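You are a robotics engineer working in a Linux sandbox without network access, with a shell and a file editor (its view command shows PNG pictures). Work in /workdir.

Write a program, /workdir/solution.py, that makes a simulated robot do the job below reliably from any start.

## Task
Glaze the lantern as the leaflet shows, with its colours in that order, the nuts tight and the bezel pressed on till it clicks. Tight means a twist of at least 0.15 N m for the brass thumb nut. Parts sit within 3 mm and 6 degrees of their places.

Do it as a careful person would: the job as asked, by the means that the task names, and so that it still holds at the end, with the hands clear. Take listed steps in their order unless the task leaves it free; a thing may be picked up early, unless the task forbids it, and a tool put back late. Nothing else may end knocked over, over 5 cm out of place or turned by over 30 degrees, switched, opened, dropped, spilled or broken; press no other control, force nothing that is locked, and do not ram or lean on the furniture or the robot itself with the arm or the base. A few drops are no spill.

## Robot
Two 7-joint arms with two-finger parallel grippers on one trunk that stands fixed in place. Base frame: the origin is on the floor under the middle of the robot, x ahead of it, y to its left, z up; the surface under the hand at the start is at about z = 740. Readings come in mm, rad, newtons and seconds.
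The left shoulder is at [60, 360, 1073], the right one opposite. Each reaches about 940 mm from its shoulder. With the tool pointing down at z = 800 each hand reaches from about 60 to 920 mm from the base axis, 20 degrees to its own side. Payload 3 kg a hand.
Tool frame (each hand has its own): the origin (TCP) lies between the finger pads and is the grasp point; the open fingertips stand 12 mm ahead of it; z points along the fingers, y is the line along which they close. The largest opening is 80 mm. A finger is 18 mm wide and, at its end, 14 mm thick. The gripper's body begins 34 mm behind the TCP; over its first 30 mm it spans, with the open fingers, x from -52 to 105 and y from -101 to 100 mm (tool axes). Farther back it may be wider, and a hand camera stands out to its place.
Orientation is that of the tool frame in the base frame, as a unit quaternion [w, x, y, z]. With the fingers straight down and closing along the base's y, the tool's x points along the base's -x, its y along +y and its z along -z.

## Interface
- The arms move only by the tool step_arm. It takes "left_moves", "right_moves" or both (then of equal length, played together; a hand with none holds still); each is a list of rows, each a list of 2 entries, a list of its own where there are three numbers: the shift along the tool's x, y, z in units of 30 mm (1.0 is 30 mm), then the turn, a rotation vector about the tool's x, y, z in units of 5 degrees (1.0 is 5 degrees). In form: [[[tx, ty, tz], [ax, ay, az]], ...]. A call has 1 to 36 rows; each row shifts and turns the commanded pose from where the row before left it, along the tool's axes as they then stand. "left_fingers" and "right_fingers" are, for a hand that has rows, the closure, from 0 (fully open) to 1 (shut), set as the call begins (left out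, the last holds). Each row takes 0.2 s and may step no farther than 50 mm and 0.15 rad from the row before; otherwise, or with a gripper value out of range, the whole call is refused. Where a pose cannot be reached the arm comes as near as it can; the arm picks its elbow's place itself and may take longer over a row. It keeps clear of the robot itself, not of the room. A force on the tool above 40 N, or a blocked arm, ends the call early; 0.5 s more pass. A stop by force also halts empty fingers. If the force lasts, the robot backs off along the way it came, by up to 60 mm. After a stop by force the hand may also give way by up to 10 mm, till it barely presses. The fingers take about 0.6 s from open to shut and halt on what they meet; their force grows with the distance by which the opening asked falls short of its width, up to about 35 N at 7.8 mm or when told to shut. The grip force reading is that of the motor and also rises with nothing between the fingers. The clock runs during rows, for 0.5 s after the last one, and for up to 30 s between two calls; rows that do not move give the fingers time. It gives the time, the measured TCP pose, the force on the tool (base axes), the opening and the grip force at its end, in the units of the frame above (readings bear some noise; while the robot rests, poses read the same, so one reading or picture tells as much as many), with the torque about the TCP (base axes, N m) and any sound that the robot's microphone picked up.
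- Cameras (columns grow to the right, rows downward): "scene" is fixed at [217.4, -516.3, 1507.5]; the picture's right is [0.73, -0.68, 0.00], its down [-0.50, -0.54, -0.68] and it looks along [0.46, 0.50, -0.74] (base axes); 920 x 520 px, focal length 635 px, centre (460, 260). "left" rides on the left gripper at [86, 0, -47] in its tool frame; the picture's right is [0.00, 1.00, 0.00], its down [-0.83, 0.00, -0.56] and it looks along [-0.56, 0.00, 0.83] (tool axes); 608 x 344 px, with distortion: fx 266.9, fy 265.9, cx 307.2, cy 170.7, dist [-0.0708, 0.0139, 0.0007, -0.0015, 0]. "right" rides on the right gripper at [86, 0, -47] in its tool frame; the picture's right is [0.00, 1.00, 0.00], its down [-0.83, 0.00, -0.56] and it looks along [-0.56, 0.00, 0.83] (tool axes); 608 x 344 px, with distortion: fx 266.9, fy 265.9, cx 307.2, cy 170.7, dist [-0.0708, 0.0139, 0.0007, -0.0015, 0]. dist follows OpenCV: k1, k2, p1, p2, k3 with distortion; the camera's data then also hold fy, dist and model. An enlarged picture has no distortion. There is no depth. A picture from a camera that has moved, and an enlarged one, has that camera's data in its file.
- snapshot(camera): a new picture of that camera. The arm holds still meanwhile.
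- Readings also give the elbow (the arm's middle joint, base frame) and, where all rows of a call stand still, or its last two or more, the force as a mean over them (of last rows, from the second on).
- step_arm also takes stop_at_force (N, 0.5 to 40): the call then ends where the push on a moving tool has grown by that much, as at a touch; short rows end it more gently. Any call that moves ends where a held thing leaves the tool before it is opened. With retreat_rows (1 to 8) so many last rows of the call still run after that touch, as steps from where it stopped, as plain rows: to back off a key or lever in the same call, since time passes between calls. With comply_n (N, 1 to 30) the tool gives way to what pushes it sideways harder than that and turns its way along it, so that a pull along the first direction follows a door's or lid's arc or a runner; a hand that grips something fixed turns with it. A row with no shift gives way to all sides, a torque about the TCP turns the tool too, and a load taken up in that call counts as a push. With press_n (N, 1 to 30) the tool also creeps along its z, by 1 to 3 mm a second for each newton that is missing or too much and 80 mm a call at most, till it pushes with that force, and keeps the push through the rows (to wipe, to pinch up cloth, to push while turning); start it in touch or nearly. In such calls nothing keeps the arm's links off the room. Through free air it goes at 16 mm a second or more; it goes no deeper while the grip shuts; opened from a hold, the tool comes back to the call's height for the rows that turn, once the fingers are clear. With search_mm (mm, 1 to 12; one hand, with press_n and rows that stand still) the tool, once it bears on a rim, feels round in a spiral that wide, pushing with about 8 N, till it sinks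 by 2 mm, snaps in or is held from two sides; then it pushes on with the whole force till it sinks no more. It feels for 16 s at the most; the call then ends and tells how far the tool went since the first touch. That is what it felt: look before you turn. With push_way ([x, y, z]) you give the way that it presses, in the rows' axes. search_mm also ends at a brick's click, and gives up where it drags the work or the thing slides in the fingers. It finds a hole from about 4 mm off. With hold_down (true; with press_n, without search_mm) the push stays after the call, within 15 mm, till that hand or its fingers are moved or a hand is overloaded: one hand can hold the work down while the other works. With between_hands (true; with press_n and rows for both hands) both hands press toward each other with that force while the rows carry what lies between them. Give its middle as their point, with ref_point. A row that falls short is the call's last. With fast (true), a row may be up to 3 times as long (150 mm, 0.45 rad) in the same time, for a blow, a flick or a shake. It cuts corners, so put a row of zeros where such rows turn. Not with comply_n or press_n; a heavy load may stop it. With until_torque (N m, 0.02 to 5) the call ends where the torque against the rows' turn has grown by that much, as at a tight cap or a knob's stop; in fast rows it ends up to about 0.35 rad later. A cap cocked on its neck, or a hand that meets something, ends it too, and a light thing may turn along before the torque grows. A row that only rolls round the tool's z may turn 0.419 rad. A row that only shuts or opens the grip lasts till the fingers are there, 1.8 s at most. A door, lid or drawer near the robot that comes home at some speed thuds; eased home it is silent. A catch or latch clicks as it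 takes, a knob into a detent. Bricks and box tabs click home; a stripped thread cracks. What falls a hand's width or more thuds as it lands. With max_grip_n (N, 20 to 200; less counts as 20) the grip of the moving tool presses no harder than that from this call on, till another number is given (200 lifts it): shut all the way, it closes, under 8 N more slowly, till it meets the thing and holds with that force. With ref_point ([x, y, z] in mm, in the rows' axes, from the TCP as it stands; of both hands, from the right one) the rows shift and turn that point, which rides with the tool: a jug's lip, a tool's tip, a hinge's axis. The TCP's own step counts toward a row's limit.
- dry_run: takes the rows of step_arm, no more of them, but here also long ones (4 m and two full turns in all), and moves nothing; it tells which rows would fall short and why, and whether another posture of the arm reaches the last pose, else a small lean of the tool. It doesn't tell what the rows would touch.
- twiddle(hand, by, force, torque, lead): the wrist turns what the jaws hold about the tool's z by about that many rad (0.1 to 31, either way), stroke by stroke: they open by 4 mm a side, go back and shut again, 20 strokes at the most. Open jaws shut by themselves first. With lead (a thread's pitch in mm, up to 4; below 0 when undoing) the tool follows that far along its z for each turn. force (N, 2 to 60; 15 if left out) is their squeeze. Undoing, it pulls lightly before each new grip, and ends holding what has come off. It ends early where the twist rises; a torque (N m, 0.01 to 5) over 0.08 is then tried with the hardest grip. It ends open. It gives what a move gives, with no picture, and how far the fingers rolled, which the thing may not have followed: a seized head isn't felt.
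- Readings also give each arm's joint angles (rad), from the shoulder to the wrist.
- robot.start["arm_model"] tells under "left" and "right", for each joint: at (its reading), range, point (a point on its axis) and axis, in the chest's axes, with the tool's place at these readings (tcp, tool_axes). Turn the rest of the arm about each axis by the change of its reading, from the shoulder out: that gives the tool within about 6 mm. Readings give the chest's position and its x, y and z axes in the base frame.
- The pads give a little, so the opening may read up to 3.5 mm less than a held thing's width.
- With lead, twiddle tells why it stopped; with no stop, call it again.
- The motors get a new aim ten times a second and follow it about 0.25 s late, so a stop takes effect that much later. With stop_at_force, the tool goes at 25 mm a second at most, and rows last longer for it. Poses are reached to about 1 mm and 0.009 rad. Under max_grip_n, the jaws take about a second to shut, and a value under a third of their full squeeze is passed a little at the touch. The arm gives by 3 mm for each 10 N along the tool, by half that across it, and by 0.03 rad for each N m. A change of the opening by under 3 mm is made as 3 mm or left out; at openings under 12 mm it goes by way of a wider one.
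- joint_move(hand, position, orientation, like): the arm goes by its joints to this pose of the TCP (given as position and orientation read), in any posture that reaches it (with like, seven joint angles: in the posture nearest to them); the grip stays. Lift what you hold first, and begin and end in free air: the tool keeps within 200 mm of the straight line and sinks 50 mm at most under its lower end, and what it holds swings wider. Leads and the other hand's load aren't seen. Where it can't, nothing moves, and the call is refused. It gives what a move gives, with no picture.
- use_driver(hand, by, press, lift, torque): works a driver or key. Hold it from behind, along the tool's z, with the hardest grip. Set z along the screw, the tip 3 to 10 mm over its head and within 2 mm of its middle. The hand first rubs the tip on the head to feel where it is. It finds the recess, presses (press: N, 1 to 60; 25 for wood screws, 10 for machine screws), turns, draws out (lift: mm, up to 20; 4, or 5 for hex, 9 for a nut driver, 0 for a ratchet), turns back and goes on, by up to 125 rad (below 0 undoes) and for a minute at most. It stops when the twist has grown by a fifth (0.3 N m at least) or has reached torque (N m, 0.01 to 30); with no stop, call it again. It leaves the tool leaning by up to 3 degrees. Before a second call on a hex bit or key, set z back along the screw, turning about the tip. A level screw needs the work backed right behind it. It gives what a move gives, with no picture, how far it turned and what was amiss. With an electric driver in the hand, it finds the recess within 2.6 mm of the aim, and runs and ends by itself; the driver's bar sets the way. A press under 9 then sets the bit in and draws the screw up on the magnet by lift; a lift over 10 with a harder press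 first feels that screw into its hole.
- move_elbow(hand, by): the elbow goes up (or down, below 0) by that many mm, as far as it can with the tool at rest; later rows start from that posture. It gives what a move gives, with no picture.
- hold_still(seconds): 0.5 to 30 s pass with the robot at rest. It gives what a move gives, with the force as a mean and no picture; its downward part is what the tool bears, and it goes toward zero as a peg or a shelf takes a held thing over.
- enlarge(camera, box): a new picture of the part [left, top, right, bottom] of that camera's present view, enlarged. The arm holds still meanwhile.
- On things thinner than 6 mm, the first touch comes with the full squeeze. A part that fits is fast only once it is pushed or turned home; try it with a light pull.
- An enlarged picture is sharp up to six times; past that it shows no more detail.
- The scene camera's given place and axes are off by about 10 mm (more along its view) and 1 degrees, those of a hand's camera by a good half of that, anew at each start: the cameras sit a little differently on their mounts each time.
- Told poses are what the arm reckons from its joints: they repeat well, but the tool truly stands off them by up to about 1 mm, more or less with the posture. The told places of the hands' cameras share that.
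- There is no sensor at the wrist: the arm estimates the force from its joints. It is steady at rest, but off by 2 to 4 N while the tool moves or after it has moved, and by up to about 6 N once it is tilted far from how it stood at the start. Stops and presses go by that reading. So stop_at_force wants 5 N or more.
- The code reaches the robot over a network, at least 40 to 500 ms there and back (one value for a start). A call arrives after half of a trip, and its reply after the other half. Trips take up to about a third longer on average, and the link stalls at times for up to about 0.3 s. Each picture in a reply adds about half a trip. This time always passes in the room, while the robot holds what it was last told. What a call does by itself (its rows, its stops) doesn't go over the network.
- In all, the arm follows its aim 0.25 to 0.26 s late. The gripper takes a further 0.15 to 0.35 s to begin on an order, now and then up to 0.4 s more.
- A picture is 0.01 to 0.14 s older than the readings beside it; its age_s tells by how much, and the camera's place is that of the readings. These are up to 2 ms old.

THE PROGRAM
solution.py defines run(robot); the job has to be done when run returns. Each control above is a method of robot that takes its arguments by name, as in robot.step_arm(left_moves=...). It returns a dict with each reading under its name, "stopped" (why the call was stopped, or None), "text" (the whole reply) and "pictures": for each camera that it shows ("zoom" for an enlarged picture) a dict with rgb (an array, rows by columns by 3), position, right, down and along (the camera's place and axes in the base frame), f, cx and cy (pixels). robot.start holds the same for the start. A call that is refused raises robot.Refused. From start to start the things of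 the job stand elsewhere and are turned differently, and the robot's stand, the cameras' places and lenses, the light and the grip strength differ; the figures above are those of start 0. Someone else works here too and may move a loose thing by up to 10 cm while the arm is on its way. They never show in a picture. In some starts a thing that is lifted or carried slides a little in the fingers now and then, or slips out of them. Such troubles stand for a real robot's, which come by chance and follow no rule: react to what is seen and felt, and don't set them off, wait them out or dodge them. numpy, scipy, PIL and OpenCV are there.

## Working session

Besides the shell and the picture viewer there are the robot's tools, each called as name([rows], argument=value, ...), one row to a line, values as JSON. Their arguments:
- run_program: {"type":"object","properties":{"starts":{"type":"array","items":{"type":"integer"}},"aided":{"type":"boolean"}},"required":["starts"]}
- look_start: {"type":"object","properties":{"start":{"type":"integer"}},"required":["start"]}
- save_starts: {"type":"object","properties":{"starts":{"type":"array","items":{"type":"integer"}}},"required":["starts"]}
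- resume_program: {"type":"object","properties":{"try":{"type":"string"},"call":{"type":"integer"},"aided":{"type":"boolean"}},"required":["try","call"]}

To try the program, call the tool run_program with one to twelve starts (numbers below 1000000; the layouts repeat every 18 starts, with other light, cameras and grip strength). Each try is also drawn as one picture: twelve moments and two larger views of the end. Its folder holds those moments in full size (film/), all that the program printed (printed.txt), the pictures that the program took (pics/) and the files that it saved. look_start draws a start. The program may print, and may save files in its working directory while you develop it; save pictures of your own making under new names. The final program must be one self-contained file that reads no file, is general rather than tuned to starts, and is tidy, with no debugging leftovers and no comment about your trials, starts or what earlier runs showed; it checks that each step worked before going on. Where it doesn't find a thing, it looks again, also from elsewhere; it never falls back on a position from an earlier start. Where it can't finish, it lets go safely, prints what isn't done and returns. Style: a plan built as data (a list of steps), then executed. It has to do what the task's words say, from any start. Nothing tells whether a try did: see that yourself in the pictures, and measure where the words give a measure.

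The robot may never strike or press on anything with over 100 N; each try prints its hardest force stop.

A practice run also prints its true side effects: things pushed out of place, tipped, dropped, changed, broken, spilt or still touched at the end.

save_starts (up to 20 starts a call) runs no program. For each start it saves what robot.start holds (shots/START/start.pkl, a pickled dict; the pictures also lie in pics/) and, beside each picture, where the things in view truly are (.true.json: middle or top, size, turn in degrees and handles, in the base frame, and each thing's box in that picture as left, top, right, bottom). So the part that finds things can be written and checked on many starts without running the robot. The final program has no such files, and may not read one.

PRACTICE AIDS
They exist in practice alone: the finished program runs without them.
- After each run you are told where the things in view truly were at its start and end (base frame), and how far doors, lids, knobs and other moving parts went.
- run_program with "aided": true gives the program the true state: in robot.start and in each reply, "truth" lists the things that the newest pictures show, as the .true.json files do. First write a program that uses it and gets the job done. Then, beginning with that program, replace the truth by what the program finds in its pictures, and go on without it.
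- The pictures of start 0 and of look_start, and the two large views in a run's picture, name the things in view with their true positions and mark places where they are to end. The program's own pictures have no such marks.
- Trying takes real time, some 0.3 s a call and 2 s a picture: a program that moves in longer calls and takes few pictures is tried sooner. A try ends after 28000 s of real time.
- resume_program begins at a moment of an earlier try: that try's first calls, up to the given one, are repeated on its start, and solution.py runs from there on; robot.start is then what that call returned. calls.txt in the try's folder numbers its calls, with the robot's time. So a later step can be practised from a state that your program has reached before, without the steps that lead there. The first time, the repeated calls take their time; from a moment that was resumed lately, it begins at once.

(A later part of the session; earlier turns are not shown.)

run_program(starts=[144,146,152,155,149,147], aided=true)

```text
start 144: the program ran to its end; ended at 780 s after 409 calls; force stops 0; side effects: none; picture: runs/021_start144/film.png
truly, at the start (base frame, mm): battery candle middle [750.0, 200.0, 805.0], turned 0.0 degrees; glass chimney middle [842.0, 180.0, 807.0], turned 0.0 degrees; orange lantern pane middle [670.0, 205.0, 795.0], turned -90.0 degrees; leaded frieze middle [670.0, -405.0, 775.0], turned -90.0 degrees; green lantern pane middle [670.0, 25.0, 795.0], turned -90.0 degrees; leaded frieze middle [670.0, -225.0, 775.0], turned -90.0 degrees; blue lantern pane middle [670.0, 115.0, 795.0], turned -90.0 degrees; leaded frieze middle [670.0, -315.0, 775.0], turned -90.0 degrees; orange lantern pane middle [605.0, 115.0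, 795.0], turned -90.0 degrees; leaded frieze middle [605.0, -315.0, 775.0], turned -90.0 degrees; green lantern pane middle [605.0, 205.0, 795.0], turned -90.0 degrees; leaded frieze middle [605.0, -405.0, 775.0], turned -90.0 degrees; blue lantern pane middle [605.0, 25.0, 795.0], turned -90.0 degrees; leaded frieze middle [605.0, -225.0, 775.0], turned -90.0 degrees; lantern roof middle [798.0, -345.0, 779.0], turned -90.0 degrees; red glass roundel middle [750.0, 100.0, 780.0], turned 0.0 degrees
truly, at the end (base frame, mm): battery candle middle [769.0, -100.0, 819.0], turned -27.0 degrees; glass chimney middle [771.0, -101.0, 821.0], turned 0.0 degrees; orange lantern pane middle [670.0, 205.0, 795.0], turned -90.0 degrees; leaded frieze middle [670.0, -405.0, 775.0], turned -90.0 degrees; green lantern pane middle [670.0, 25.0, 795.0], turned -90.0 degrees; leaded frieze middle [670.0, -225.0, 775.0], turned -90.0 degrees; blue lantern pane middle [670.0, 115.0, 795.0], turned -90.0 degrees; leaded frieze middle [670.0, -315.0, 775.0], turned -90.0 degrees; orange lantern pane middle [605.0, 115.0, 795.0], turned -90.0 degrees; leaded frieze middle [605.0, -315.0, 775.0], turned -90.0 degrees; green lantern pane middle [605.0, 205.0, 795.0], turned -90.0 degrees; leaded frieze middle [605.0, -405.0, 775.0], turned -90.0 degrees; blue lantern pane middle [605.0, 25.0, 795.0], turned -90.0 degrees; leaded frieze middle [605.0, -225.0, 775.0], turned -90.0 degrees; lantern roof middle [770.0, -100.0, 895.0], turned -90.0 degrees; red glass roundel middle [771.0, -99.0, 914.0], turned 45.0 degrees
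The lantern is glazed.

start 146: the program ran to its end; ended at 896 s after 464 calls; force stops 0; side effects: none; picture: runs/021_start146/film.png
truly, at the start (base frame, mm): battery candle middle [750.0, 150.0, 805.0], turned 0.0 degrees; glass chimney middle [842.0, 130.0, 807.0], turned 0.0 degrees; orange lantern pane middle [670.0, 155.0, 795.0], turned -90.0 degrees; leaded frieze middle [670.0, -455.0, 775.0], turned -90.0 degrees; green lantern pane middle [670.0, -25.0, 795.0], turned -90.0 degrees; leaded frieze middle [670.0, -275.0, 775.0], turned -90.0 degrees; blue lantern pane middle [670.0, 65.0, 795.0], turned -90.0 degrees; leaded frieze middle [670.0, -365.0, 775.0], turned -90.0 degrees; orange lantern pane middle [605.0, 65.0, 795.0], turned -90.0 degrees; leaded frieze middle [605.0, -365.0, 775.0], turned -90.0 degrees; green lantern pane middle [605.0, 155.0, 795.0], turned -90.0 degrees; leaded frieze middle [605.0, -455.0, 775.0], turned -90.0 degrees; blue lantern pane middle [605.0, -25.0, 795.0], turned -90.0 degrees; leaded frieze middle [605.0, -275.0, 775.0], turned -90.0 degrees; lantern roof middle [798.0, -395.0, 779.0], turned -90.0 degrees; red glass roundel middle [750.0, 50.0, 780.0], turned 0.0 degrees
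truly, at the end (base frame, mm): battery candle middle [771.0, -151.0, 819.0], turned 2.0 degrees; glass chimney middle [770.0, -149.0, 821.0], turned 15.0 degrees; orange lantern pane middle [670.0, 155.0, 795.0], turned -90.0 degrees; leaded frieze middle [670.0, -455.0, 775.0], turned -90.0 degrees; green lantern pane middle [670.0, -25.0, 795.0], turned -90.0 degrees; leaded frieze middle [670.0, -275.0, 775.0], turned -90.0 degrees; blue lantern pane middle [670.0, 65.0, 795.0], turned -90.0 degrees; leaded frieze middle [670.0, -365.0, 775.0], turned -90.0 degrees; orange lantern pane middle [605.0, 65.0, 795.0], turned -90.0 degrees; leaded frieze middle [605.0, -365.0, 775.0], turned -90.0 degrees; green lantern pane middle [605.0, 155.0, 795.0], turned -90.0 degrees; leaded frieze middle [605.0, -455.0, 775.0], turned -90.0 degrees; blue lantern pane middle [605.0, -25.0, 795.0], turned -90.0 degrees; leaded frieze middle [605.0, -275.0, 775.0], turned -90.0 degrees; lantern roof middle [771.0, -150.0, 895.0], turned -90.0 degrees; red glass roundel middle [795.0, 68.0, 762.0], turned -137.0 degrees
Stopped: no roundel was found that can be brought to its seat. Not fitted: roundel, bezel.

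start 152: the program ran to its end; ended at 878 s after 428 calls; force stops 0; side effects: none; picture: runs/021_start152/film.png
truly, at the start (base frame, mm): battery candle middle [750.0, 50.0, 805.0], turned 0.0 degrees; glass chimney middle [842.0, 30.0, 807.0], turned 0.0 degrees; orange lantern pane middle [670.0, 55.0, 795.0], turned -90.0 degrees; leaded frieze middle [670.0, -555.0, 775.0], turned -90.0 degrees; green lantern pane middle [670.0, -125.0, 795.0], turned -90.0 degrees; leaded frieze middle [670.0, -375.0, 775.0], turned -90.0 degrees; blue lantern pane middle [670.0, -35.0, 795.0], turned -90.0 degrees; leaded frieze middle [670.0, -465.0, 775.0], turned -90.0 degrees; orange lantern pane middle [605.0, -35.0, 795.0], turned -90.0 degrees; leaded frieze middle [605.0, -465.0, 775.0], turned -90.0 degrees; green lantern pane middle [605.0, 55.0, 795.0], turned -90.0 degrees; leaded frieze middle [605.0, -555.0, 775.0], turned -90.0 degrees; blue lantern pane middle [605.0, -125.0, 795.0], turned -90.0 degrees; leaded frieze middle [605.0, -375.0, 775.0], turned -90.0 degrees; lantern roof middle [798.0, -495.0, 779.0], turned -90.0 degrees; red glass roundel middle [750.0, -50.0, 780.0], turned 0.0 degrees
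truly, at the end (base frame, mm): battery candle middle [771.0, -249.0, 819.0], turned -22.0 degrees; glass chimney middle [770.0, -249.0, 821.0], turned 30.0 degrees; orange lantern pane middle [670.0, 55.0, 795.0], turned -90.0 degrees; leaded frieze middle [670.0, -555.0, 775.0], turned -90.0 degrees; green lantern pane middle [670.0, -125.0, 795.0], turned -90.0 degrees; leaded frieze middle [670.0, -375.0, 775.0], turned -90.0 degrees; blue lantern pane middle [670.0, -35.0, 795.0], turned -90.0 degrees; leaded frieze middle [670.0, -465.0, 775.0], turned -90.0 degrees; orange lantern pane middle [605.0, -35.0, 795.0], turned -90.0 degrees; leaded frieze middle [605.0, -465.0, 775.0], turned -90.0 degrees; green lantern pane middle [605.0, 55.0, 795.0], turned -90.0 degrees; leaded frieze middle [605.0, -555.0, 775.0], turned -90.0 degrees; blue lantern pane middle [605.0, -125.0, 795.0], turned -90.0 degrees; leaded frieze middle [605.0, -375.0, 775.0], turned -90.0 degrees; lantern roof middle [771.0, -249.0, 895.0], turned -90.0 degrees; red glass roundel middle [777.0, -88.0, 762.0], turned 66.0 degrees
Stopped: no roundel was found that can be brought to its seat. Not fitted: roundel, bezel.

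start 155: the program ran to its end; ended at 940 s after 499 calls; force stops 0; side effects: none; picture: runs/021_start155/film.png
truly, at the start (base frame, mm): battery candle middle [750.0, 250.0, 805.0], turned 0.0 degrees; glass chimney middle [842.0, 230.0, 807.0], turned 0.0 degrees; orange lantern pane middle [670.0, 255.0, 795.0], turned -90.0 degrees; leaded frieze middle [670.0, -355.0, 775.0], turned -90.0 degrees; green lantern pane middle [670.0, 75.0, 795.0], turned -90.0 degrees; leaded frieze middle [670.0, -175.0, 775.0], turned -90.0 degrees; blue lantern pane middle [670.0, 165.0, 795.0], turned -90.0 degrees; leaded frieze middle [670.0, -265.0, 775.0], turned -90.0 degrees; orange lantern pane middle [605.0, 165.0, 795.0], turned -90.0 degrees; leaded frieze middle [605.0, -265.0, 775.0], turned -90.0 degrees; green lantern pane middle [605.0, 255.0, 795.0], turned -90.0 degrees; leaded frieze middle [605.0, -355.0, 775.0], turned -90.0 degrees; blue lantern pane middle [605.0, 75.0, 795.0], turned -90.0 degrees; leaded frieze middle [605.0, -175.0, 775.0], turned -90.0 degrees; lantern roof middle [798.0, -295.0, 779.0], turned -90.0 degrees; red glass roundel middle [750.0, 150.0, 780.0], turned 0.0 degrees
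truly, at the end (base frame, mm): battery candle middle [770.0, -51.0, 819.0], turned 10.0 degrees; glass chimney middle [771.0, -50.0, 821.0], turned 15.0 degrees; orange lantern pane middle [670.0, 255.0, 795.0], turned -90.0 degrees; leaded frieze middle [670.0, -355.0, 775.0], turned -90.0 degrees; green lantern pane middle [670.0, 75.0, 795.0], turned -90.0 degrees; leaded frieze middle [670.0, -175.0, 775.0], turned -90.0 degrees; blue lantern pane middle [670.0, 165.0, 795.0], turned -90.0 degrees; leaded frieze middle [670.0, -265.0, 775.0], turned -90.0 degrees; orange lantern pane middle [605.0, 165.0, 795.0], turned -90.0 degrees; leaded frieze middle [605.0, -265.0, 775.0], turned -90.0 degrees; green lantern pane middle [605.0, 255.0, 795.0], turned -90.0 degrees; leaded frieze middle [605.0, -355.0, 775.0], turned -90.0 degrees; blue lantern pane middle [605.0, 75.0, 795.0], turned -90.0 degrees; leaded frieze middle [605.0, -175.0, 775.0], turned -90.0 degrees; lantern roof middle [770.0, -51.0, 895.0], turned -90.0 degrees; red glass roundel middle [757.0, 172.0, 774.0], turned -10.0 degrees
Stopped: the roundel could not be fitted. Not fitted: roundel, bezel.

start 149: the program ran to its end; ended at 944 s after 451 calls; force stops 0; side effects: none; picture: runs/021_start149/film.png
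truly, at the start (base frame, mm): battery candle middle [750.0, 100.0, 805.0], turned 0.0 degrees; glass chimney middle [842.0, 80.0, 807.0], turned 0.0 degrees; orange lantern pane middle [670.0, 105.0, 795.0], turned -90.0 degrees; leaded frieze middle [670.0, -505.0, 775.0], turned -90.0 degrees; green lantern pane middle [670.0, -75.0, 795.0], turned -90.0 degrees; leaded frieze middle [670.0, -325.0, 775.0], turned -90.0 degrees; blue lantern pane middle [670.0, 15.0, 795.0], turned -90.0 degrees; leaded frieze middle [670.0, -415.0, 775.0], turned -90.0 degrees; orange lantern pane middle [605.0, 15.0, 795.0], turned -90.0 degrees; leaded frieze middle [605.0, -415.0, 775.0], turned -90.0 degrees; green lantern pane middle [605.0, 105.0, 795.0], turned -90.0 degrees; leaded frieze middle [605.0, -505.0, 775.0], turned -90.0 degrees; blue lantern pane middle [605.0, -75.0, 795.0], turned -90.0 degrees; leaded frieze middle [605.0, -325.0, 775.0], turned -90.0 degrees; lantern roof middle [798.0, -445.0, 779.0], turned -90.0 degrees; red glass roundel middle [750.0, 0.0, 780.0], turned 0.0 degrees
truly, at the end (base frame, mm): battery candle middle [770.0, -199.0, 819.0], turned -57.0 degrees; glass chimney middle [770.0, -200.0, 821.0], turned 30.0 degrees; orange lantern pane middle [670.0, 105.0, 795.0], turned -90.0 degrees; leaded frieze middle [670.0, -505.0, 775.0], turned -90.0 degrees; green lantern pane middle [670.0, -75.0, 795.0], turned -90.0 degrees; leaded frieze middle [670.0, -325.0, 775.0], turned -90.0 degrees; blue lantern pane middle [670.0, 15.0, 795.0], turned -90.0 degrees; leaded frieze middle [670.0, -415.0, 775.0], turned -90.0 degrees; orange lantern pane middle [605.0, 15.0, 795.0], turned -90.0 degrees; leaded frieze middle [605.0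, -415.0, 775.0], turned -90.0 degrees; green lantern pane middle [605.0, 105.0, 795.0], turned -90.0 degrees; leaded frieze middle [605.0, -505.0, 775.0], turned -90.0 degrees; blue lantern pane middle [605.0, -75.0, 795.0], turned -90.0 degrees; leaded frieze middle [605.0, -325.0, 775.0], turned -90.0 degrees; lantern roof middle [771.0, -199.0, 895.0], turned -90.0 degrees; red glass roundel middle [770.0, -199.0, 914.0], turned 21.0 degrees
The lantern is glazed.

start 147: the program ran to its end; ended at 1078 s after 458 calls; force stops 0; side effects: none; picture: runs/021_start147/film.png
truly, at the start (base frame, mm): battery candle middle [750.0, 150.0, 805.0], turned 0.0 degrees; glass chimney middle [842.0, 130.0, 807.0], turned 0.0 degrees; orange lantern pane middle [670.0, 155.0, 795.0], turned -90.0 degrees; leaded frieze middle [670.0, -455.0, 775.0], turned -90.0 degrees; green lantern pane middle [670.0, -25.0, 795.0], turned -90.0 degrees; leaded frieze middle [670.0, -275.0, 775.0], turned -90.0 degrees; blue lantern pane middle [670.0, 65.0, 795.0], turned -90.0 degrees; leaded frieze middle [670.0, -365.0, 775.0], turned -90.0 degrees; orange lantern pane middle [605.0, 65.0, 795.0], turned -90.0 degrees; leaded frieze middle [605.0, -365.0, 775.0], turned -90.0 degrees; green lantern pane middle [605.0, 155.0, 795.0], turned -90.0 degrees; leaded frieze middle [605.0, -455.0, 775.0], turned -90.0 degrees; blue lantern pane middle [605.0, -25.0, 795.0], turned -90.0 degrees; leaded frieze middle [605.0, -275.0, 775.0], turned -90.0 degrees; lantern roof middle [798.0, -395.0, 779.0], turned -90.0 degrees; red glass roundel middle [750.0, 50.0, 780.0], turned 0.0 degrees
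truly, at the end (base frame, mm): battery candle middle [771.0, -150.0, 819.0], turned 3.0 degrees; glass chimney middle [770.0, -150.0, 821.0], turned 15.0 degrees; orange lantern pane middle [670.0, 155.0, 795.0], turned -90.0 degrees; leaded frieze middle [670.0, -455.0, 775.0], turned -90.0 degrees; green lantern pane middle [670.0, -25.0, 795.0], turned -90.0 degrees; leaded frieze middle [670.0, -275.0, 775.0], turned -90.0 degrees; blue lantern pane middle [670.0, 65.0, 795.0], turned -90.0 degrees; leaded frieze middle [670.0, -365.0, 775.0], turned -90.0 degrees; orange lantern pane middle [605.0, 65.0, 795.0], turned -90.0 degrees; leaded frieze middle [605.0, -365.0, 775.0], turned -90.0 degrees; green lantern pane middle [605.0, 155.0, 795.0], turned -90.0 degrees; leaded frieze middle [605.0, -455.0, 775.0], turned -90.0 degrees; blue lantern pane middle [605.0, -25.0, 795.0], turned -90.0 degrees; leaded frieze middle [605.0, -275.0, 775.0], turned -90.0 degrees; lantern roof middle [770.0, -150.0, 895.0], turned -90.0 degrees; red glass roundel middle [771.0, -149.0, 914.0], turned 63.0 degrees
The lantern is glazed.
```

```bash
cd /workdir; ls runs | tail -20; wc -l dev/s[0-9]_*.py; cat dev/x1.py; cat dev/build.sh
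```

```text
019_start32
019_start49
020_start109
020_start110
020_start112
020_start115
020_start118
020_start119
020_start121
020_start122
020_start123
020_start124
020_start125
020_start139
021_start144
021_start146
021_start147
021_start149
021_start152
021_start155
    5 dev/s0_head.py
  109 dev/s1_geom.py
  155 dev/s2_kit.py
  300 dev/s3_see.py
  199 dev/s4_arm.py
  178 dev/s5_grasp.py
  478 dev/s6_job.py
 1424 total
# exercise: drop things on purpose, then let the program recover
def EXTRA(robot):
    global RNG; RNG = np.random.default_rng(int(robot.start['pictures']['left']['rgb'].sum()) % 100000)
    PLAN[:] = [s for i, s in enumerate(PLAN) if s.kind is not NUT or PLAN[i - 1].kind is not NUT]
DROPS = {NUT: 3, ROUNDEL: 1, BEZEL: 1, CANDLE: 1}; FLIPS = [1]
_insert = Job.insert
def insert(s, b, step):
    k = b.thing.kind; arm = b.arm
    if DROPS.get(k):
        DROPS[k] -= 1
        if k is NUT:
            b.thing.home = carry(s.board.pose, (-10, -240, 0)); s.park(s.other(arm))
            for o in s.all_of(NUT):
                if o is not b.thing: o.fitted = True
            yaw = arm.bearing(b.thing.home) + 180 - 70 * arm.outward
            goal = NUT.resting(b.thing.home + (0, 0, RNG.uniform(12, 40)), yaw, 0); c = pose(carry(goal, NUT.middle()))
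            tool = attitude(yaw, tl(b.grasp) - 55, c[:3, 3] + (0, 0, 6))
            s.travel(arm, tool, carrying=b); b.thing.pose = goal; arm.open_to(40)
        elif k is CANDLE:
            arm.move(raised(arm.aim, 10)); c = pose(carry(arm.pose @ s.held, (0, 0, 0)))
            arm.move(shifted(c @ pose(turn=(-32, 0, 0)) @ inverse(c) @ arm.aim, (0, -20, -15))); arm.open_to(75)
        else:
            arm.move(shifted(arm.aim, polar(RNG.uniform(0, 25) * (k is ROUNDEL), RNG.uniform(0, 360), RNG.uniform(5, 50)))); arm.open_to(75)
        say(' DROP', k.name); raise Lost('dropped')
    if k is NUT: s.set_down(b, s.taken_from); return
    _insert(s, b, step)
Job.insert = insert
_confirm = Job.confirm
def confirm(s, b, step):
    if b.thing.kind is NUT: return True
    return _confirm(s, b, step)
Job.confirm = confirm
_fa = Job.find_again
def find_again(s, thing):
    _fa(s, thing)
    for t in s.all_of(NUT):
        if t.tilt() == 90 and FLIPS[0] and DROPS[NUT] < 2: FLIPS[0] = 0; t.pose = t.flipped(); say(' FLIPPED')
Job.find_again = find_again
ATTEMPTS = 14
#!/bin/bash
# build.sh final | build.sh dev [STOP] [state.pkl]
cd /workdir; cat dev/s[0-9]_*.py > solution.py
if [ "$1" != final ]; then cat dev/trace.py >> solution.py; echo "STOP = ${2:-99}; SKIP = '$SKIP'.split()" >> solution.py
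[ -n "$EXTRA" ] && cat $EXTRA >> solution.py
if [ -n "$3" ]; then python3 -c "
import pickle;b=open('$3','rb').read();print('STATE = pickle.loads(%r)'%b);import sys;print('resume at call',pickle.loads(b)['call'],file=sys.stderr)" >> solution.py; else echo "STATE = None" >> solution.py; fi; fi
python3 -c "import solution" && wc -l solution.py
```

```bash
cd /workdir; cat dev/s0_head.py dev/s1_geom.py dev/s2_kit.py
```

```text
"""Glazes the lantern: candle, chimney, six panes, six friezes, roof, three nuts, roundel and bezel.

The hand cameras find the parts by fitting models to edges. For each step of PLAN a grasp is chosen that fits both
at the part and at its seat; the part is measured over its seat by both cameras, lowered by feel, and checked there.
"""
import itertools
from dataclasses import dataclass, field, replace

import cv2
import numpy as np
from scipy.ndimage import map_coordinates
from scipy.spatial import ConvexHull
from scipy.spatial.transform import Rotation


class Trouble(Exception):
    """A step could not be done."""


# ---------------------------------------------------------------- geometry
# A pose is a 4 x 4 matrix. Lengths are in mm, angles in degrees.

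def pose(place=(0, 0, 0), turn=(0, 0, 0)):
    result = np.eye(4)
    result[:3, :3] = Rotation.from_rotvec(turn, degrees=True).as_matrix()
    result[:3, 3] = place
    return result


def spin(angle):
    return pose(turn=(0, 0, angle))


def shifted(frame, by):
    return pose(by) @ frame


def raised(frame, by):
    return shifted(frame, (0, 0, by))


def inverse(frame):
    return np.linalg.inv(frame)


def carry(frame, points):
    return np.asarray(points) @ frame[:3, :3].T + frame[:3, 3]


def turn_of(frame):
    return Rotation.from_matrix(frame[:3, :3]).as_rotvec(degrees=True)


def heading(frame):
    """The turn about the vertical, read from the y axis."""
    return np.degrees(np.arctan2(-frame[0, 1], frame[1, 1]))


def slant(frame):
    """The angle between the z axis and the vertical."""
    return np.degrees(np.arccos(np.clip(frame[2, 2], -1, 1)))


def wrap(angle, period=360):
    return (angle + period / 2) % period - period / 2


def distance(a, b):
    return np.linalg.norm(a[:3, 3] - b[:3, 3])


def angle_between(a, b):
    return np.linalg.norm(turn_of(inverse(a) @ b))


def attitude(yaw, tilt=0, place=(0, 0, 0)):
    """A tool pose with the fingers down, then tilted toward the direction yaw."""
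    return pose(place, (0, 0, yaw)) @ pose(turn=(0, 180 - tilt, 0))


def polar(radius, angle, z=0):
    return np.array([radius * np.cos(np.radians(angle)), radius * np.sin(np.radians(angle)), z])


def ring(radius, z, corners=36, first=0):
    return np.array([polar(radius, first + 360 * i / corners, z) for i in range(corners)])


def lathe(*profile, corners=36, first=0):
    return np.vstack([ring(radius, z, corners, first) for radius, z in profile])


def block(xs, ys, zs):
    return np.array(list(itertools.product(xs, ys, zs)), float)


class Solid:
    """A convex body."""

    def __init__(self, corners):
        self.corners = corners
        self.planes = np.unique(ConvexHull(corners).equations.round(5), axis=0)

    def contains(self, point):
        return np.all(self.planes @ np.r_[point, 1] < 0)

    def crossing(self, origins, directions, margin=0):
        """How far rays run till they enter and leave the body; a ray that misses it enters at infinity."""
        speed = directions @ self.planes[:, :3].T
        speed = np.where(np.abs(speed) < 1e-9, 1e-9, speed)
        run = (margin - origins @ self.planes[:, :3].T - self.planes[:, 3]) / speed
        enter, leave = np.where(speed < 0, run, -np.inf).max(-1), np.where(speed > 0, run, np.inf).min(-1)
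        return np.where(enter < leave, enter, np.inf), leave


# ---------------------------------------------------------------- the kit
# Each thing has its origin in the middle of its underside, z up.

POST_RING, FACE_RING = 70.0, 60.6
FLOOR, CUP_RIM, POST_TOP, STUD_TIP = 14.0, 23.0, 116.0, 126.5
PANE_TOP, ROOF_TOP = FLOOR + 70, POST_TOP + 3
NUT_PERCH, NUT_GRIP = 6, 6.5
STUDS, PLAIN_POSTS = (30, 150, 270), (90, 210, 330)

# A tint is a mix of red, green and blue in which a thing stands out from what lies behind it.
BRASS, RED, GREEN, BLUE = (.8, 0, -1.3), (1, -1, 0), (-.5, 1, -.5), (-.3, -.7, 1)
MINT, GLASS, WHITE, DARK = (-1.5, 1.5, 0), (-3, 3, 0), (-.2, 0, 1), (0, -1, 0)


@dataclass
class Hold:
    """One way to hold a thing: the fingertips reach down to tip, or at least to highest."""
    width: float
    tip: float
    highest: float
    yaws: tuple = (0,)
    shifts: tuple = (0,)
    drop: float = 6
    play: float = 9
    release: float = 8
    sway: float = 3
    tilts: range = range(-45, 50, 5)

    def fits(self, gap):
        return max(.8, self.width - 4) < gap < self.width + 2


@dataclass(eq=False)
class Kind:
    """Shape, look and holds of a thing.

    Rims are edges within its outline, each with a tint of its own. Rests are the ways in which it may be found: so
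    high over the board and so far tilted. Ends are the details that tell its top from its underside.
    """
    name: str
    bodies: list
    tint: tuple = DARK
    holds: list = ()
    rims: list = ()
    symmetry: int = 0
    rests: tuple = ((0, 0),)
    ends: object = None

    def __post_init__(self):
        self.solids = [Solid(corners) for corners in self.bodies]

    def middle(self):
        return (self.bodies[0].min(0) + self.bodies[0].max(0)) / 2

    def resting(self, place, yaw=0, tilt=0):
        """The pose with the middle over the place, upright (tilt 0), on its side (90) or upside down (180)."""
        turned = spin(yaw) @ pose(turn=(0, tilt, 0))
        x, y, _ = carry(turned, self.middle())
        return shifted(turned, np.subtract(place, (x, y, carry(turned, self.bodies[0])[:, 2].min())))


@dataclass(eq=False)
class Thing:
    """Home is the place on the board where the thing first stood."""
    kind: Kind
    pose: np.ndarray
    fitted: bool = False
    home: np.ndarray = None

    def corners(self):
        return carry(self.pose, np.vstack(self.kind.bodies))

    def middle(self):
        return carry(self.pose, self.kind.middle())

    def tilt(self):
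        return 90 * round(slant(self.pose) / 90)

    def flipped(self):
        """The pose with top and underside changed over."""
        return self.pose @ pose(2 * self.kind.middle(), (180, 0, 0))

    def contains(self, point):
        return any(solid.contains(carry(inverse(self.pose), point)) for solid in self.kind.solids)


def hexagon(*profile):
    return lathe(*profile, corners=6, first=30)


def plate(name, height, tint, came=0):
    """A pane or a frieze. The dark lead came on the lower edge of a frieze shows as a notch."""
    holds = [Hold(3, height - 14, height - 11, (90,), (0, -6, 6, -12, 12, -18, 18), 25),
             Hold(60, height - 9, height - 7, drop=62, play=6)]
    feet = [block((-1.5, 1.5), (22.4 * way, 30 * way), (0, came + 1)) for way in (-1, 1) if came]
    return Kind(name, [block((-1.5, 1.5), (-30, 30), (came, height)), *feet], tint, holds, symmetry=180)


def posts():
    for angle in STUDS + PLAIN_POSTS:
        foot = polar(POST_RING, angle)
        yield lathe((4.5, FLOOR), (4.5, POST_TOP), corners=12) + foot
        for side in (120, -120):
            groove = np.vstack([block((0, 10.4), (-3.4, 3.4), (FLOOR,)), block((0, 10.4), (-4.25, 4.25), (POST_TOP,))])
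            yield carry(pose(foot, (0, 0, angle + side)), groove)


def stud(angle):
    return lathe((3, POST_TOP), (3, STUD_TIP - 1), (2.1, STUD_TIP), corners=12) + polar(POST_RING, angle)


TOPPLES = ((0, 0), (0, 90))
STUD_SET = Kind("studs", [stud(angle) for angle in STUDS], BRASS)
HOLE_SET = Kind("holes", [], rims=[(ring(3.5, 3, 12) + polar(POST_RING, angle), DARK) for angle in STUDS])
FLAME = Kind("flame", [lathe((1.5, 77), (3.8, 80), (.8, 90), corners=12)], BRASS)
THREAD = Kind("thread", [], rims=[(ring(3.2, 0), DARK)])
BORES = Kind("bores", [], rims=[(ring(18.3, 19.3), DARK), (ring(25.7, 0), DARK)])

FRAME = Kind("frame", [hexagon((89.3, 0), (89.3, 7)), hexagon((84, 0), (84, FLOOR)), *posts(), *STUD_SET.bodies],
             BRASS, symmetry=120)
CANDLE = Kind("candle", [lathe((18, 0), (18, 74), (16.5, 75.5))], WHITE, [Hold(36, 60, 64)], rests=TOPPLES, ends=FLAME)
CHIMNEY = Kind("chimney", [lathe((25.5, 0), (25.5, 94.5))], GLASS, [Hold(51, 75, 83)], [(ring(25.5, 94.5), GLASS)],
               rests=TOPPLES)
ORANGE_PANE, GREEN_PANE = plate("orange pane", 70, RED), plate("green pane", 70, GREEN)
BLUE_PANE, FRIEZE = plate("blue pane", 70, BLUE), plate("frieze", 30, WHITE, 4)
ROOF = Kind("roof", [hexagon((87.4, 0), (87.4, 3)), hexagon((56, 3), (31, 21)), lathe((25.5, 20), (25.5, 38))], MINT,
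            [Hold(51, 25, 30, tuple(range(0, 120, 15)), drop=2)], HOLE_SET.rims, symmetry=120)
NUT = Kind("nut", [lathe((10, 0), (11, 1), (11, 13.5), (8.7, 16))], BRASS,
           [Hold(22, 2, 5, play=6, release=5.5, sway=.4, tilts=range(0, 30, 5))], rests=TOPPLES, ends=THREAD)
ROUNDEL = Kind("roundel", [lathe((22.5, 0), (22.5, 4.3))], RED, [Hold(45, -6, 3, drop=14)], rests=((18, 0), (0, 0)))
BEZEL = Kind("bezel", [lathe((29.6, 0), (29.6, 19.3))], BRASS, [Hold(59, 5, 10, drop=0, play=8)], rests=TOPPLES,
             ends=BORES)
PLATES = ORANGE_PANE, GREEN_PANE, BLUE_PANE, FRIEZE
PARTS = {ROOF: 1, ORANGE_PANE: 2, GREEN_PANE: 2, BLUE_PANE: 2, CANDLE: 1, FRIEZE: 6, BEZEL: 1, ROUNDEL: 1, NUT: 3,
         CHIMNEY: 1}

# What the parts stand in or on.
HOLDER = Kind("holder", [block((-10, 10), (22 * way, 41 * way), (0, 14)) for way in (-1, 1)])
CORK = Kind("cork", [lathe((14, -18), (14, 0), corners=12)])
STANDS = dict.fromkeys(PLATES, HOLDER) | {ROUNDEL: CORK}

# The board, and the room behind it where the leaflet leans, in the axes of the frame as it first stands.
SURROUNDINGS = Kind("surroundings", [
    block((-900, 900), (-900, 900), (-300, 0)),
    np.vstack([block((126, 400), (-240, 240), (0,)), block((245, 400), (-240, 240), (255,))])])

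# The gripper, as far as it shows in pictures.
FINGER = Kind("finger", [
    block((-9, 9), (0, 14.5), (-5, 12.3)),
    np.vstack([block((-9, 9), (0, 14.5), (-5,)), block((-11, 11), (0, 26), (-22, -36))])])
HAND = Kind("hand", [
    np.vstack([block((-19, 19), (-101, 101), (-34,)), block((-32, 32), (-101, 101), (-110,))]),
    block((-52, -30), (-16, 16), (-81, -45)), block((19, 112), (-12, 12), (-83, -49))])
SHUT_PADS = Kind("pads", [], rims=[(block((9,), (-9.4, 9.4), (-6, 9.6)), DARK)])
```

```bash
cd /workdir; cat dev/s3_see.py
```

```text
# ---------------------------------------------------------------- seeing
# A thing is measured by laying the outline of its model on the edges in one or more pictures.

MARK_SPACING, MARK_ERROR = 4, .4
FAINT, CLEAR = 3, 10
RECOGNISED, SEEN = .62, .22
TILE = 44
MOUNT_SPREAD, SLACK_SPREAD = np.array([5, 5, 5, .7, .7, .7]), np.array([.5, .5, .5, .1, .1, .1])


@dataclass(eq=False)
class Offset:
    """How far a camera truly is from where it is told to be, in its own axes."""
    pose: np.ndarray = field(default_factory=pose)


def camera_pose(picture):
    axes = np.column_stack([picture[key] for key in ("right", "down", "along", "position")])
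    return np.vstack([axes, (0, 0, 0, 1)])


class View:
    """An undistorted picture from a hand. The mount is shared by all its pictures, the slack is this one's own."""

    def __init__(self, picture, mount, fingers):
        self.image = cv2.GaussianBlur(picture["rgb"].astype(np.float32), (0, 0), .8)
        self.size = np.array(self.image.shape[1::-1])
        self.told, self.mount, self.slack = camera_pose(picture), mount, Offset()
        self.focal, self.centre = picture["f"], np.array([picture["cx"], picture["cy"]]) - .5
        self.fingers, self.tinted = fingers, {}

    def camera(self):
        return self.told @ self.mount.pose @ self.slack.pose

    def pixels(self, local):
        return self.centre + self.focal * local[..., :2] / local[..., 2:]

    def rays(self, pixels):
        return np.c_[(pixels - self.centre) / self.focal, np.ones(len(pixels))] @ self.camera()[:3, :3].T

    def shows(self, pixels, border=4):
        return np.all((pixels > border) & (pixels < self.size - 1 - border), axis=-1)

    def scale(self, point):
        """Pixels per mm at this point."""
        return self.focal / max(carry(inverse(self.camera()), point)[2], 30)

    def shade(self, tint, pixels):
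        if tint not in self.tinted:
            self.tinted[tint] = self.image @ np.float32(tint)
        x, y = np.rint(np.clip(pixels, 0, self.size - 1)).astype(int).T
        return self.tinted[tint][y, x].T


@dataclass
class Marks:
    """Points on the edges of a thing: in its axes, in the picture, and the outward direction there."""
    points: np.ndarray
    pixels: np.ndarray
    normals: np.ndarray
    tints: np.ndarray
    weights: np.ndarray
    solids: np.ndarray

    def only(self, chosen):
        return Marks(*(values[chosen] for values in vars(self).values()))

    def __len__(self):
        return len(self.points)


def outline(view, thing, most=None):
    """Marks all round the solids and rims of the thing, as far as they lie within the picture."""
    into_view = inverse(view.camera()) @ thing.pose
    loops = [(corners, thing.kind.tint, index) for index, corners in enumerate(thing.kind.bodies)]
    parts = [[np.empty((0, *width))] for width in ((3,), (2,), (2,), (3,), (), ())]
    for corners, tint, index in (loops + [(corners, tint, -1) for corners, tint in thing.kind.rims])[:most]:
        local = carry(into_view, corners)
        if local[:, 2].min() < 15:
            continue
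        pixels = view.pixels(local)
        first = cv2.convexHull(pixels.astype(np.float32), returnPoints=False)[:, 0]
        second = np.roll(first, -1)
        sides = pixels[second] - pixels[first]
        lengths = np.hypot(*sides.T)
        ends = np.cumsum(lengths)
        along = np.arange(MARK_SPACING / 2, ends[-1], MARK_SPACING)
        side = np.searchsorted(ends, along)
        share = ((ends[side] - along) / lengths[side])[:, None]
        points = share * corners[first[side]] + (1 - share) * corners[second[side]]
        values = (points, view.pixels(carry(into_view, points)), sides[side, ::-1] * (1, -1) / lengths[side, None],
                  np.tile(tint, (len(side), 1)), np.bincount(side)[side] ** -.5, np.full(len(side), index))
        for part, value in zip(parts, values):
            part.append(value)
    marks = Marks(*map(np.concatenate, parts))
    return marks.only(view.shows(marks.pixels))


def visible(view, thing, scene):
    """The marks that nothing hides and that have something else than the thing itself behind them."""
    marks = outline(view, thing)
    camera, on_rim = view.camera(), marks.solids < 0
    depths = carry(inverse(camera) @ thing.pose, marks.points)[:, 2]
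    rays = view.rays(marks.pixels + np.where(on_rim, 0, 2.5)[:, None] * marks.normals)
    nearest, own = np.full(len(marks), np.inf), np.zeros(len(marks), bool)
    for other in {thing, *view.fingers, *(each for each in scene if each.kind is not SURROUNDINGS)}:
        back = inverse(other.pose)
        origin, directions = carry(back, camera[:3, 3]), rays @ back[:3, :3].T
        for index, solid in enumerate(other.kind.solids):
            enter, leave = solid.crossing(origin, directions, 1.5 * (other.kind is FINGER))
            nearer = (enter < nearest) & (leave > 0) & ~((other is thing) & (marks.solids == index))
            nearest, own = np.where(nearer, enter, nearest), np.where(nearer, other is thing, own)
    return marks.only((nearest > depths - 1.5) & (on_rim | ~own))


def best_shift(view, marks, tint, reach):
    """The shift in the picture, up to reach pixels, that lays the marks best on edges; and how well, up to 1."""
    marks = marks.only(np.linspace(0, len(marks) - 1, min(len(marks), 60)).astype(int))
    step = max(1.5, reach / 12)
    offsets = np.arange(-reach, reach + step / 2, step)
    shifts = np.stack(np.meshgrid(offsets, offsets), -1).reshape(-1, 2)
    inner, outer = (view.shade(tint, marks.pixels + shifts[:, None] + way * step * marks.normals) for way in (-1, 1))
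    scores = np.tanh((inner - outer) / (2 * CLEAR)).mean(1)
    best = np.argmax(scores - .03 * np.hypot(*shifts.T) / reach)
    return shifts[best], scores[best]


def edges(view, marks, span, shift=np.zeros(2)):
    """How many pixels outside each mark its edge lies, and how clear that edge is, from 0 to 1."""
    steps = np.arange(-np.ceil(span) - 1, np.ceil(span) + 1.1, .5)
    x, y = np.moveaxis((marks.pixels + shift)[:, None] + steps[:, None] * marks.normals[:, None], -1, 0)
    profile = sum(map_coordinates(view.image[..., i], [y, x], order=1, mode="nearest") * marks.tints[:, i, None]
                  for i in range(3))
    fall = profile[:, :-2] - profile[:, 2:]
    best = (fall * np.exp(-.5 * (steps[1:-1] / span) ** 2))[:, 1:-1].argmax(1) + 1
    before, peak, after = (fall[np.arange(len(marks)), best + i] for i in (-1, 0, 1))
    found = (peak > FAINT) & (peak >= before) & (peak >= after)
    out = steps[best + 1] + .25 * (after - before) / np.maximum(2 * peak - before - after, 1e-6)
    return found * (out + marks.normals @ shift), found * np.minimum(peak / CLEAR, 1)


def agreement(views, thing, scene, within):
    """How many of the thing's visible marks lie within so many mm of an edge, and how many there are."""
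    matched, shown = 0, 0
    for view in views:
        marks, span = visible(view, thing, scene), max(1.5, within * view.scale(thing.pose[:3, 3]))
        out, clear = edges(view, marks, span)
        matched, shown = matched + clear[np.abs(out) <= span].sum(), shown + len(marks)
    return matched, shown


def support(views, thing, scene, within=.8):
    """The share of the thing's visible outline that lies on edges."""
    matched, shown = agreement(views, thing, scene, within)
    return matched / max(shown, 12)


def contrast(view, thing, scene):
    """How well the thing stands out from what lies round it, up to 1."""
    marks, step = visible(view, thing, scene), max(2, 3 * view.scale(thing.pose[:3, 3]))
    marks = marks.only(marks.solids >= 0)
    outer, *inner = (view.shade(thing.kind.tint, marks.pixels + out * step * marks.normals) for out in (1, -.5, -1, -1.5))
    return np.tanh((np.max(inner, 0) - outer) / (2 * CLEAR)).sum() / max(len(marks), 12)


def as_is(item, spread):
    """The belief that the item is where it is now, give or take three lengths and three angles."""
    return {item: (item.pose, np.maximum(spread, 1e-3))}


def equations(view, thing, scene, items, reach, span):
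    """For each mark: how it moves with the items, how far it has to move (mm), and its weight."""
    marks, scale = visible(view, thing, scene), view.scale(thing.pose[:3, 3])
    shift = best_shift(view, marks, thing.kind.tint, reach * scale)[0] if reach and len(marks) else np.zeros(2)
    out, clear = edges(view, marks, max(2.5, span * scale), shift)
    into_view = inverse(view.camera()) @ thing.pose
    local = carry(into_view, marks.points)
    across = np.c_[marks.normals, -(marks.normals * local[:, :2]).sum(1) / local[:, 2]]
    own = across @ into_view[:3, :3]
    slopes = np.zeros((len(marks), len(items), 6))
    for index, item in enumerate(items):
        if item is thing:
            slopes[:, index] = np.c_[own, np.radians(np.cross(marks.points, own))]
        elif item in (view.mount, view.slack):
            slopes[:, index] = -np.c_[across, np.radians(np.cross(local, across))]
    return slopes.reshape(len(marks), 6 * len(items)), out * local[:, 2] / view.focal, clear * marks.weights


def fit(sightings, beliefs, scene, reach=0, spans=(4, 3, 2, 1.2, 1)):
    """Moves the items of the beliefs till each (view, thing) agrees. Outlines may at first be off by reach mm."""
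    items = list(beliefs)
    firmness = np.concatenate([beliefs[item][1] for item in items]) ** -2.0
    for span in spans:
        slopes, misses, weights = map(np.concatenate, zip(*(equations(view, thing, scene, items, reach, span)
                                                            for view, thing in sightings)))
        strays = [inverse(beliefs[item][0]) @ item.pose for item in items]
        stray = np.concatenate([np.r_[off[:3, 3], turn_of(off)] for off in strays])
        left, reach = np.zeros(len(misses)), 0
        for _ in range(10):
            trust = weights / MARK_ERROR ** 2 / (1 + (3 * left / span) ** 2) ** 2
            step = np.linalg.solve(slopes.T @ (slopes * trust[:, None]) + np.diag(firmness),
                                   slopes.T @ (trust * misses) - firmness * stray)
            left = misses - slopes @ step
        for item, move in zip(items, step.reshape(-1, 6)):
            item.pose = item.pose @ pose(move[:3], move[3:])


def at_rest(thing, shift=10, turn=10, rise=.5):
    """The belief that the thing rests on a level surface about where it is now."""
    up = np.abs(thing.pose[2, :3]) > .7
    return as_is(thing, np.r_[np.where(up, rise, shift), up * turn * bool(thing.kind.symmetry or thing.tilt() == 90)])


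def guesses(view, kind, level, places, tilt=0):
    """Things of the kind that the view may show resting near the places, the likeliest first."""
    found, eye = [], view.camera()[:3, 3]
    patch = np.array(list(itertools.product(np.linspace(-1, 1, 25), repeat=2)))
    yaws = {0: [0], 120: range(0, 60, 6), 180: range(0, 180, 12)}[180 if tilt else kind.symmetry]
    for x, y in places:
        middle = carry(kind.resting((x, y, level), 0, tilt), kind.middle())
        pixel, reach = view.pixels(carry(inverse(view.camera()), middle)), .6 * TILE * view.scale(middle)
        around = patch * (reach + np.ptp(kind.bodies[0][:, 0]) / 2 * view.scale(middle))
        if not view.shows(pixel, -20) or np.ptp(view.shade(kind.tint, pixel + around)) < 2 * CLEAR:
            continue
        tries = []
        for yaw in yaws:
            thing = Thing(kind, kind.resting((x, y, level), yaw, tilt))
            marks = outline(view, thing, 1)
            if len(marks) < 10:
                break
            shift, score = best_shift(view, marks, kind.tint, reach)
            ray = view.rays(pixel + shift[None])[0]
            thing.pose = shifted(thing.pose, eye + ray * (middle[2] - eye[2]) / ray[2] - middle)
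            tries.append((score, thing))
        found += sorted(tries, key=lambda entry: -entry[0])[:1]
    return [thing for score, thing in sorted(found, key=lambda entry: -entry[0]) if score > .25]


def tiles(low, high):
    return list(itertools.product(*(np.arange(low[i], high[i], TILE) for i in (0, 1))))


def turn_to_match(views, thing, detail, scene):
    """Of the two ways in which a hexagon with three studs or holes can stand, takes the one that the views show."""
    others = [other for other in scene if other is not thing]
    thing.pose = max((thing.pose @ spin(turn) for turn in (0, 60)),
                     key=lambda way: support(views, Thing(detail, way), others, 1))
    thing.pose = thing.pose @ spin(wrap(heading(thing.pose), 120) - heading(thing.pose))


def apart(a, b):
    """Whether two things can both stand where they are."""
    ends = [np.sort(np.abs(np.vstack(thing.kind.bodies)).max(0)[:2]) for thing in (a, b)]
    return np.hypot(*(a.middle() - b.middle())[:2]) > .8 * sum(max(narrow, .6 * wide) for narrow, wide in ends)


def recognise(views, leads, count, scene):
    """Up to so many things that two views agree on and that the scene does not hold yet. Leads are lists of guesses."""
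    known = [thing for thing in scene if thing.kind in PARTS or thing.kind is FRAME]
    rated = []
    for lead in leads:
        fresh = []
        for thing in lead:
            if len(fresh) < count + 3 and all(apart(thing, other) for other in known + fresh):
                fresh.append(thing)
        for thing in fresh:
            fit([(view, thing) for view in views], at_rest(thing), scene, spans=(5, 4, 3, 2))
            shown, share = sorted(contrast(view, thing, scene) for view in views)[-2], support(views, thing, scene)
            if shown > RECOGNISED and share > SEEN and not any(other.contains(thing.middle()) for other in scene):
                rated.append((shown + share, thing))
    found = []
    for _, thing in sorted(rated, key=lambda entry: -entry[0]):
        if len(found) < count and all(apart(thing, other) for other in known + found):
            found.append(thing)
    return found


def find_posture(views, thing, scene):
    """Tells from close views whether a round thing stands or lies, which way it points, and which end is which."""
    kind, others = thing.kind, [other for other in scene if other is not thing]
    place, tries = (*thing.middle()[:2], thing.corners()[:, 2].min()), []
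    for yaw, tilt in [(0, 0)] + [(yaw, 90) for yaw in range(0, 180, 20)]:
        thing.pose, beliefs = kind.resting(place, yaw, tilt), {}
        for view in views:
            view.slack.pose = pose()
            beliefs |= as_is(view.slack, SLACK_SPREAD)
        fit([(view, thing) for view in views], beliefs | at_rest(thing, 5, 15), others, 8, (3, 2, 1.2, 1))
        tries.append((support(views, thing, others, .5), thing.pose, [view.slack.pose for view in views]))
    _, thing.pose, slacks = max(tries, key=lambda entry: entry[0])
    for view, slack in zip(views, slacks):
        view.slack.pose = slack

    def likelihood(way):
        if kind.ends is None:
            return -np.linalg.norm(way[:3, 3] - thing.home)
        matched, shown = agreement(views, Thing(kind.ends, way), others + [Thing(kind, way)], 1)
        return matched - .4 * shown

    thing.pose = max((thing.pose, thing.flipped()), key=likelihood)
```

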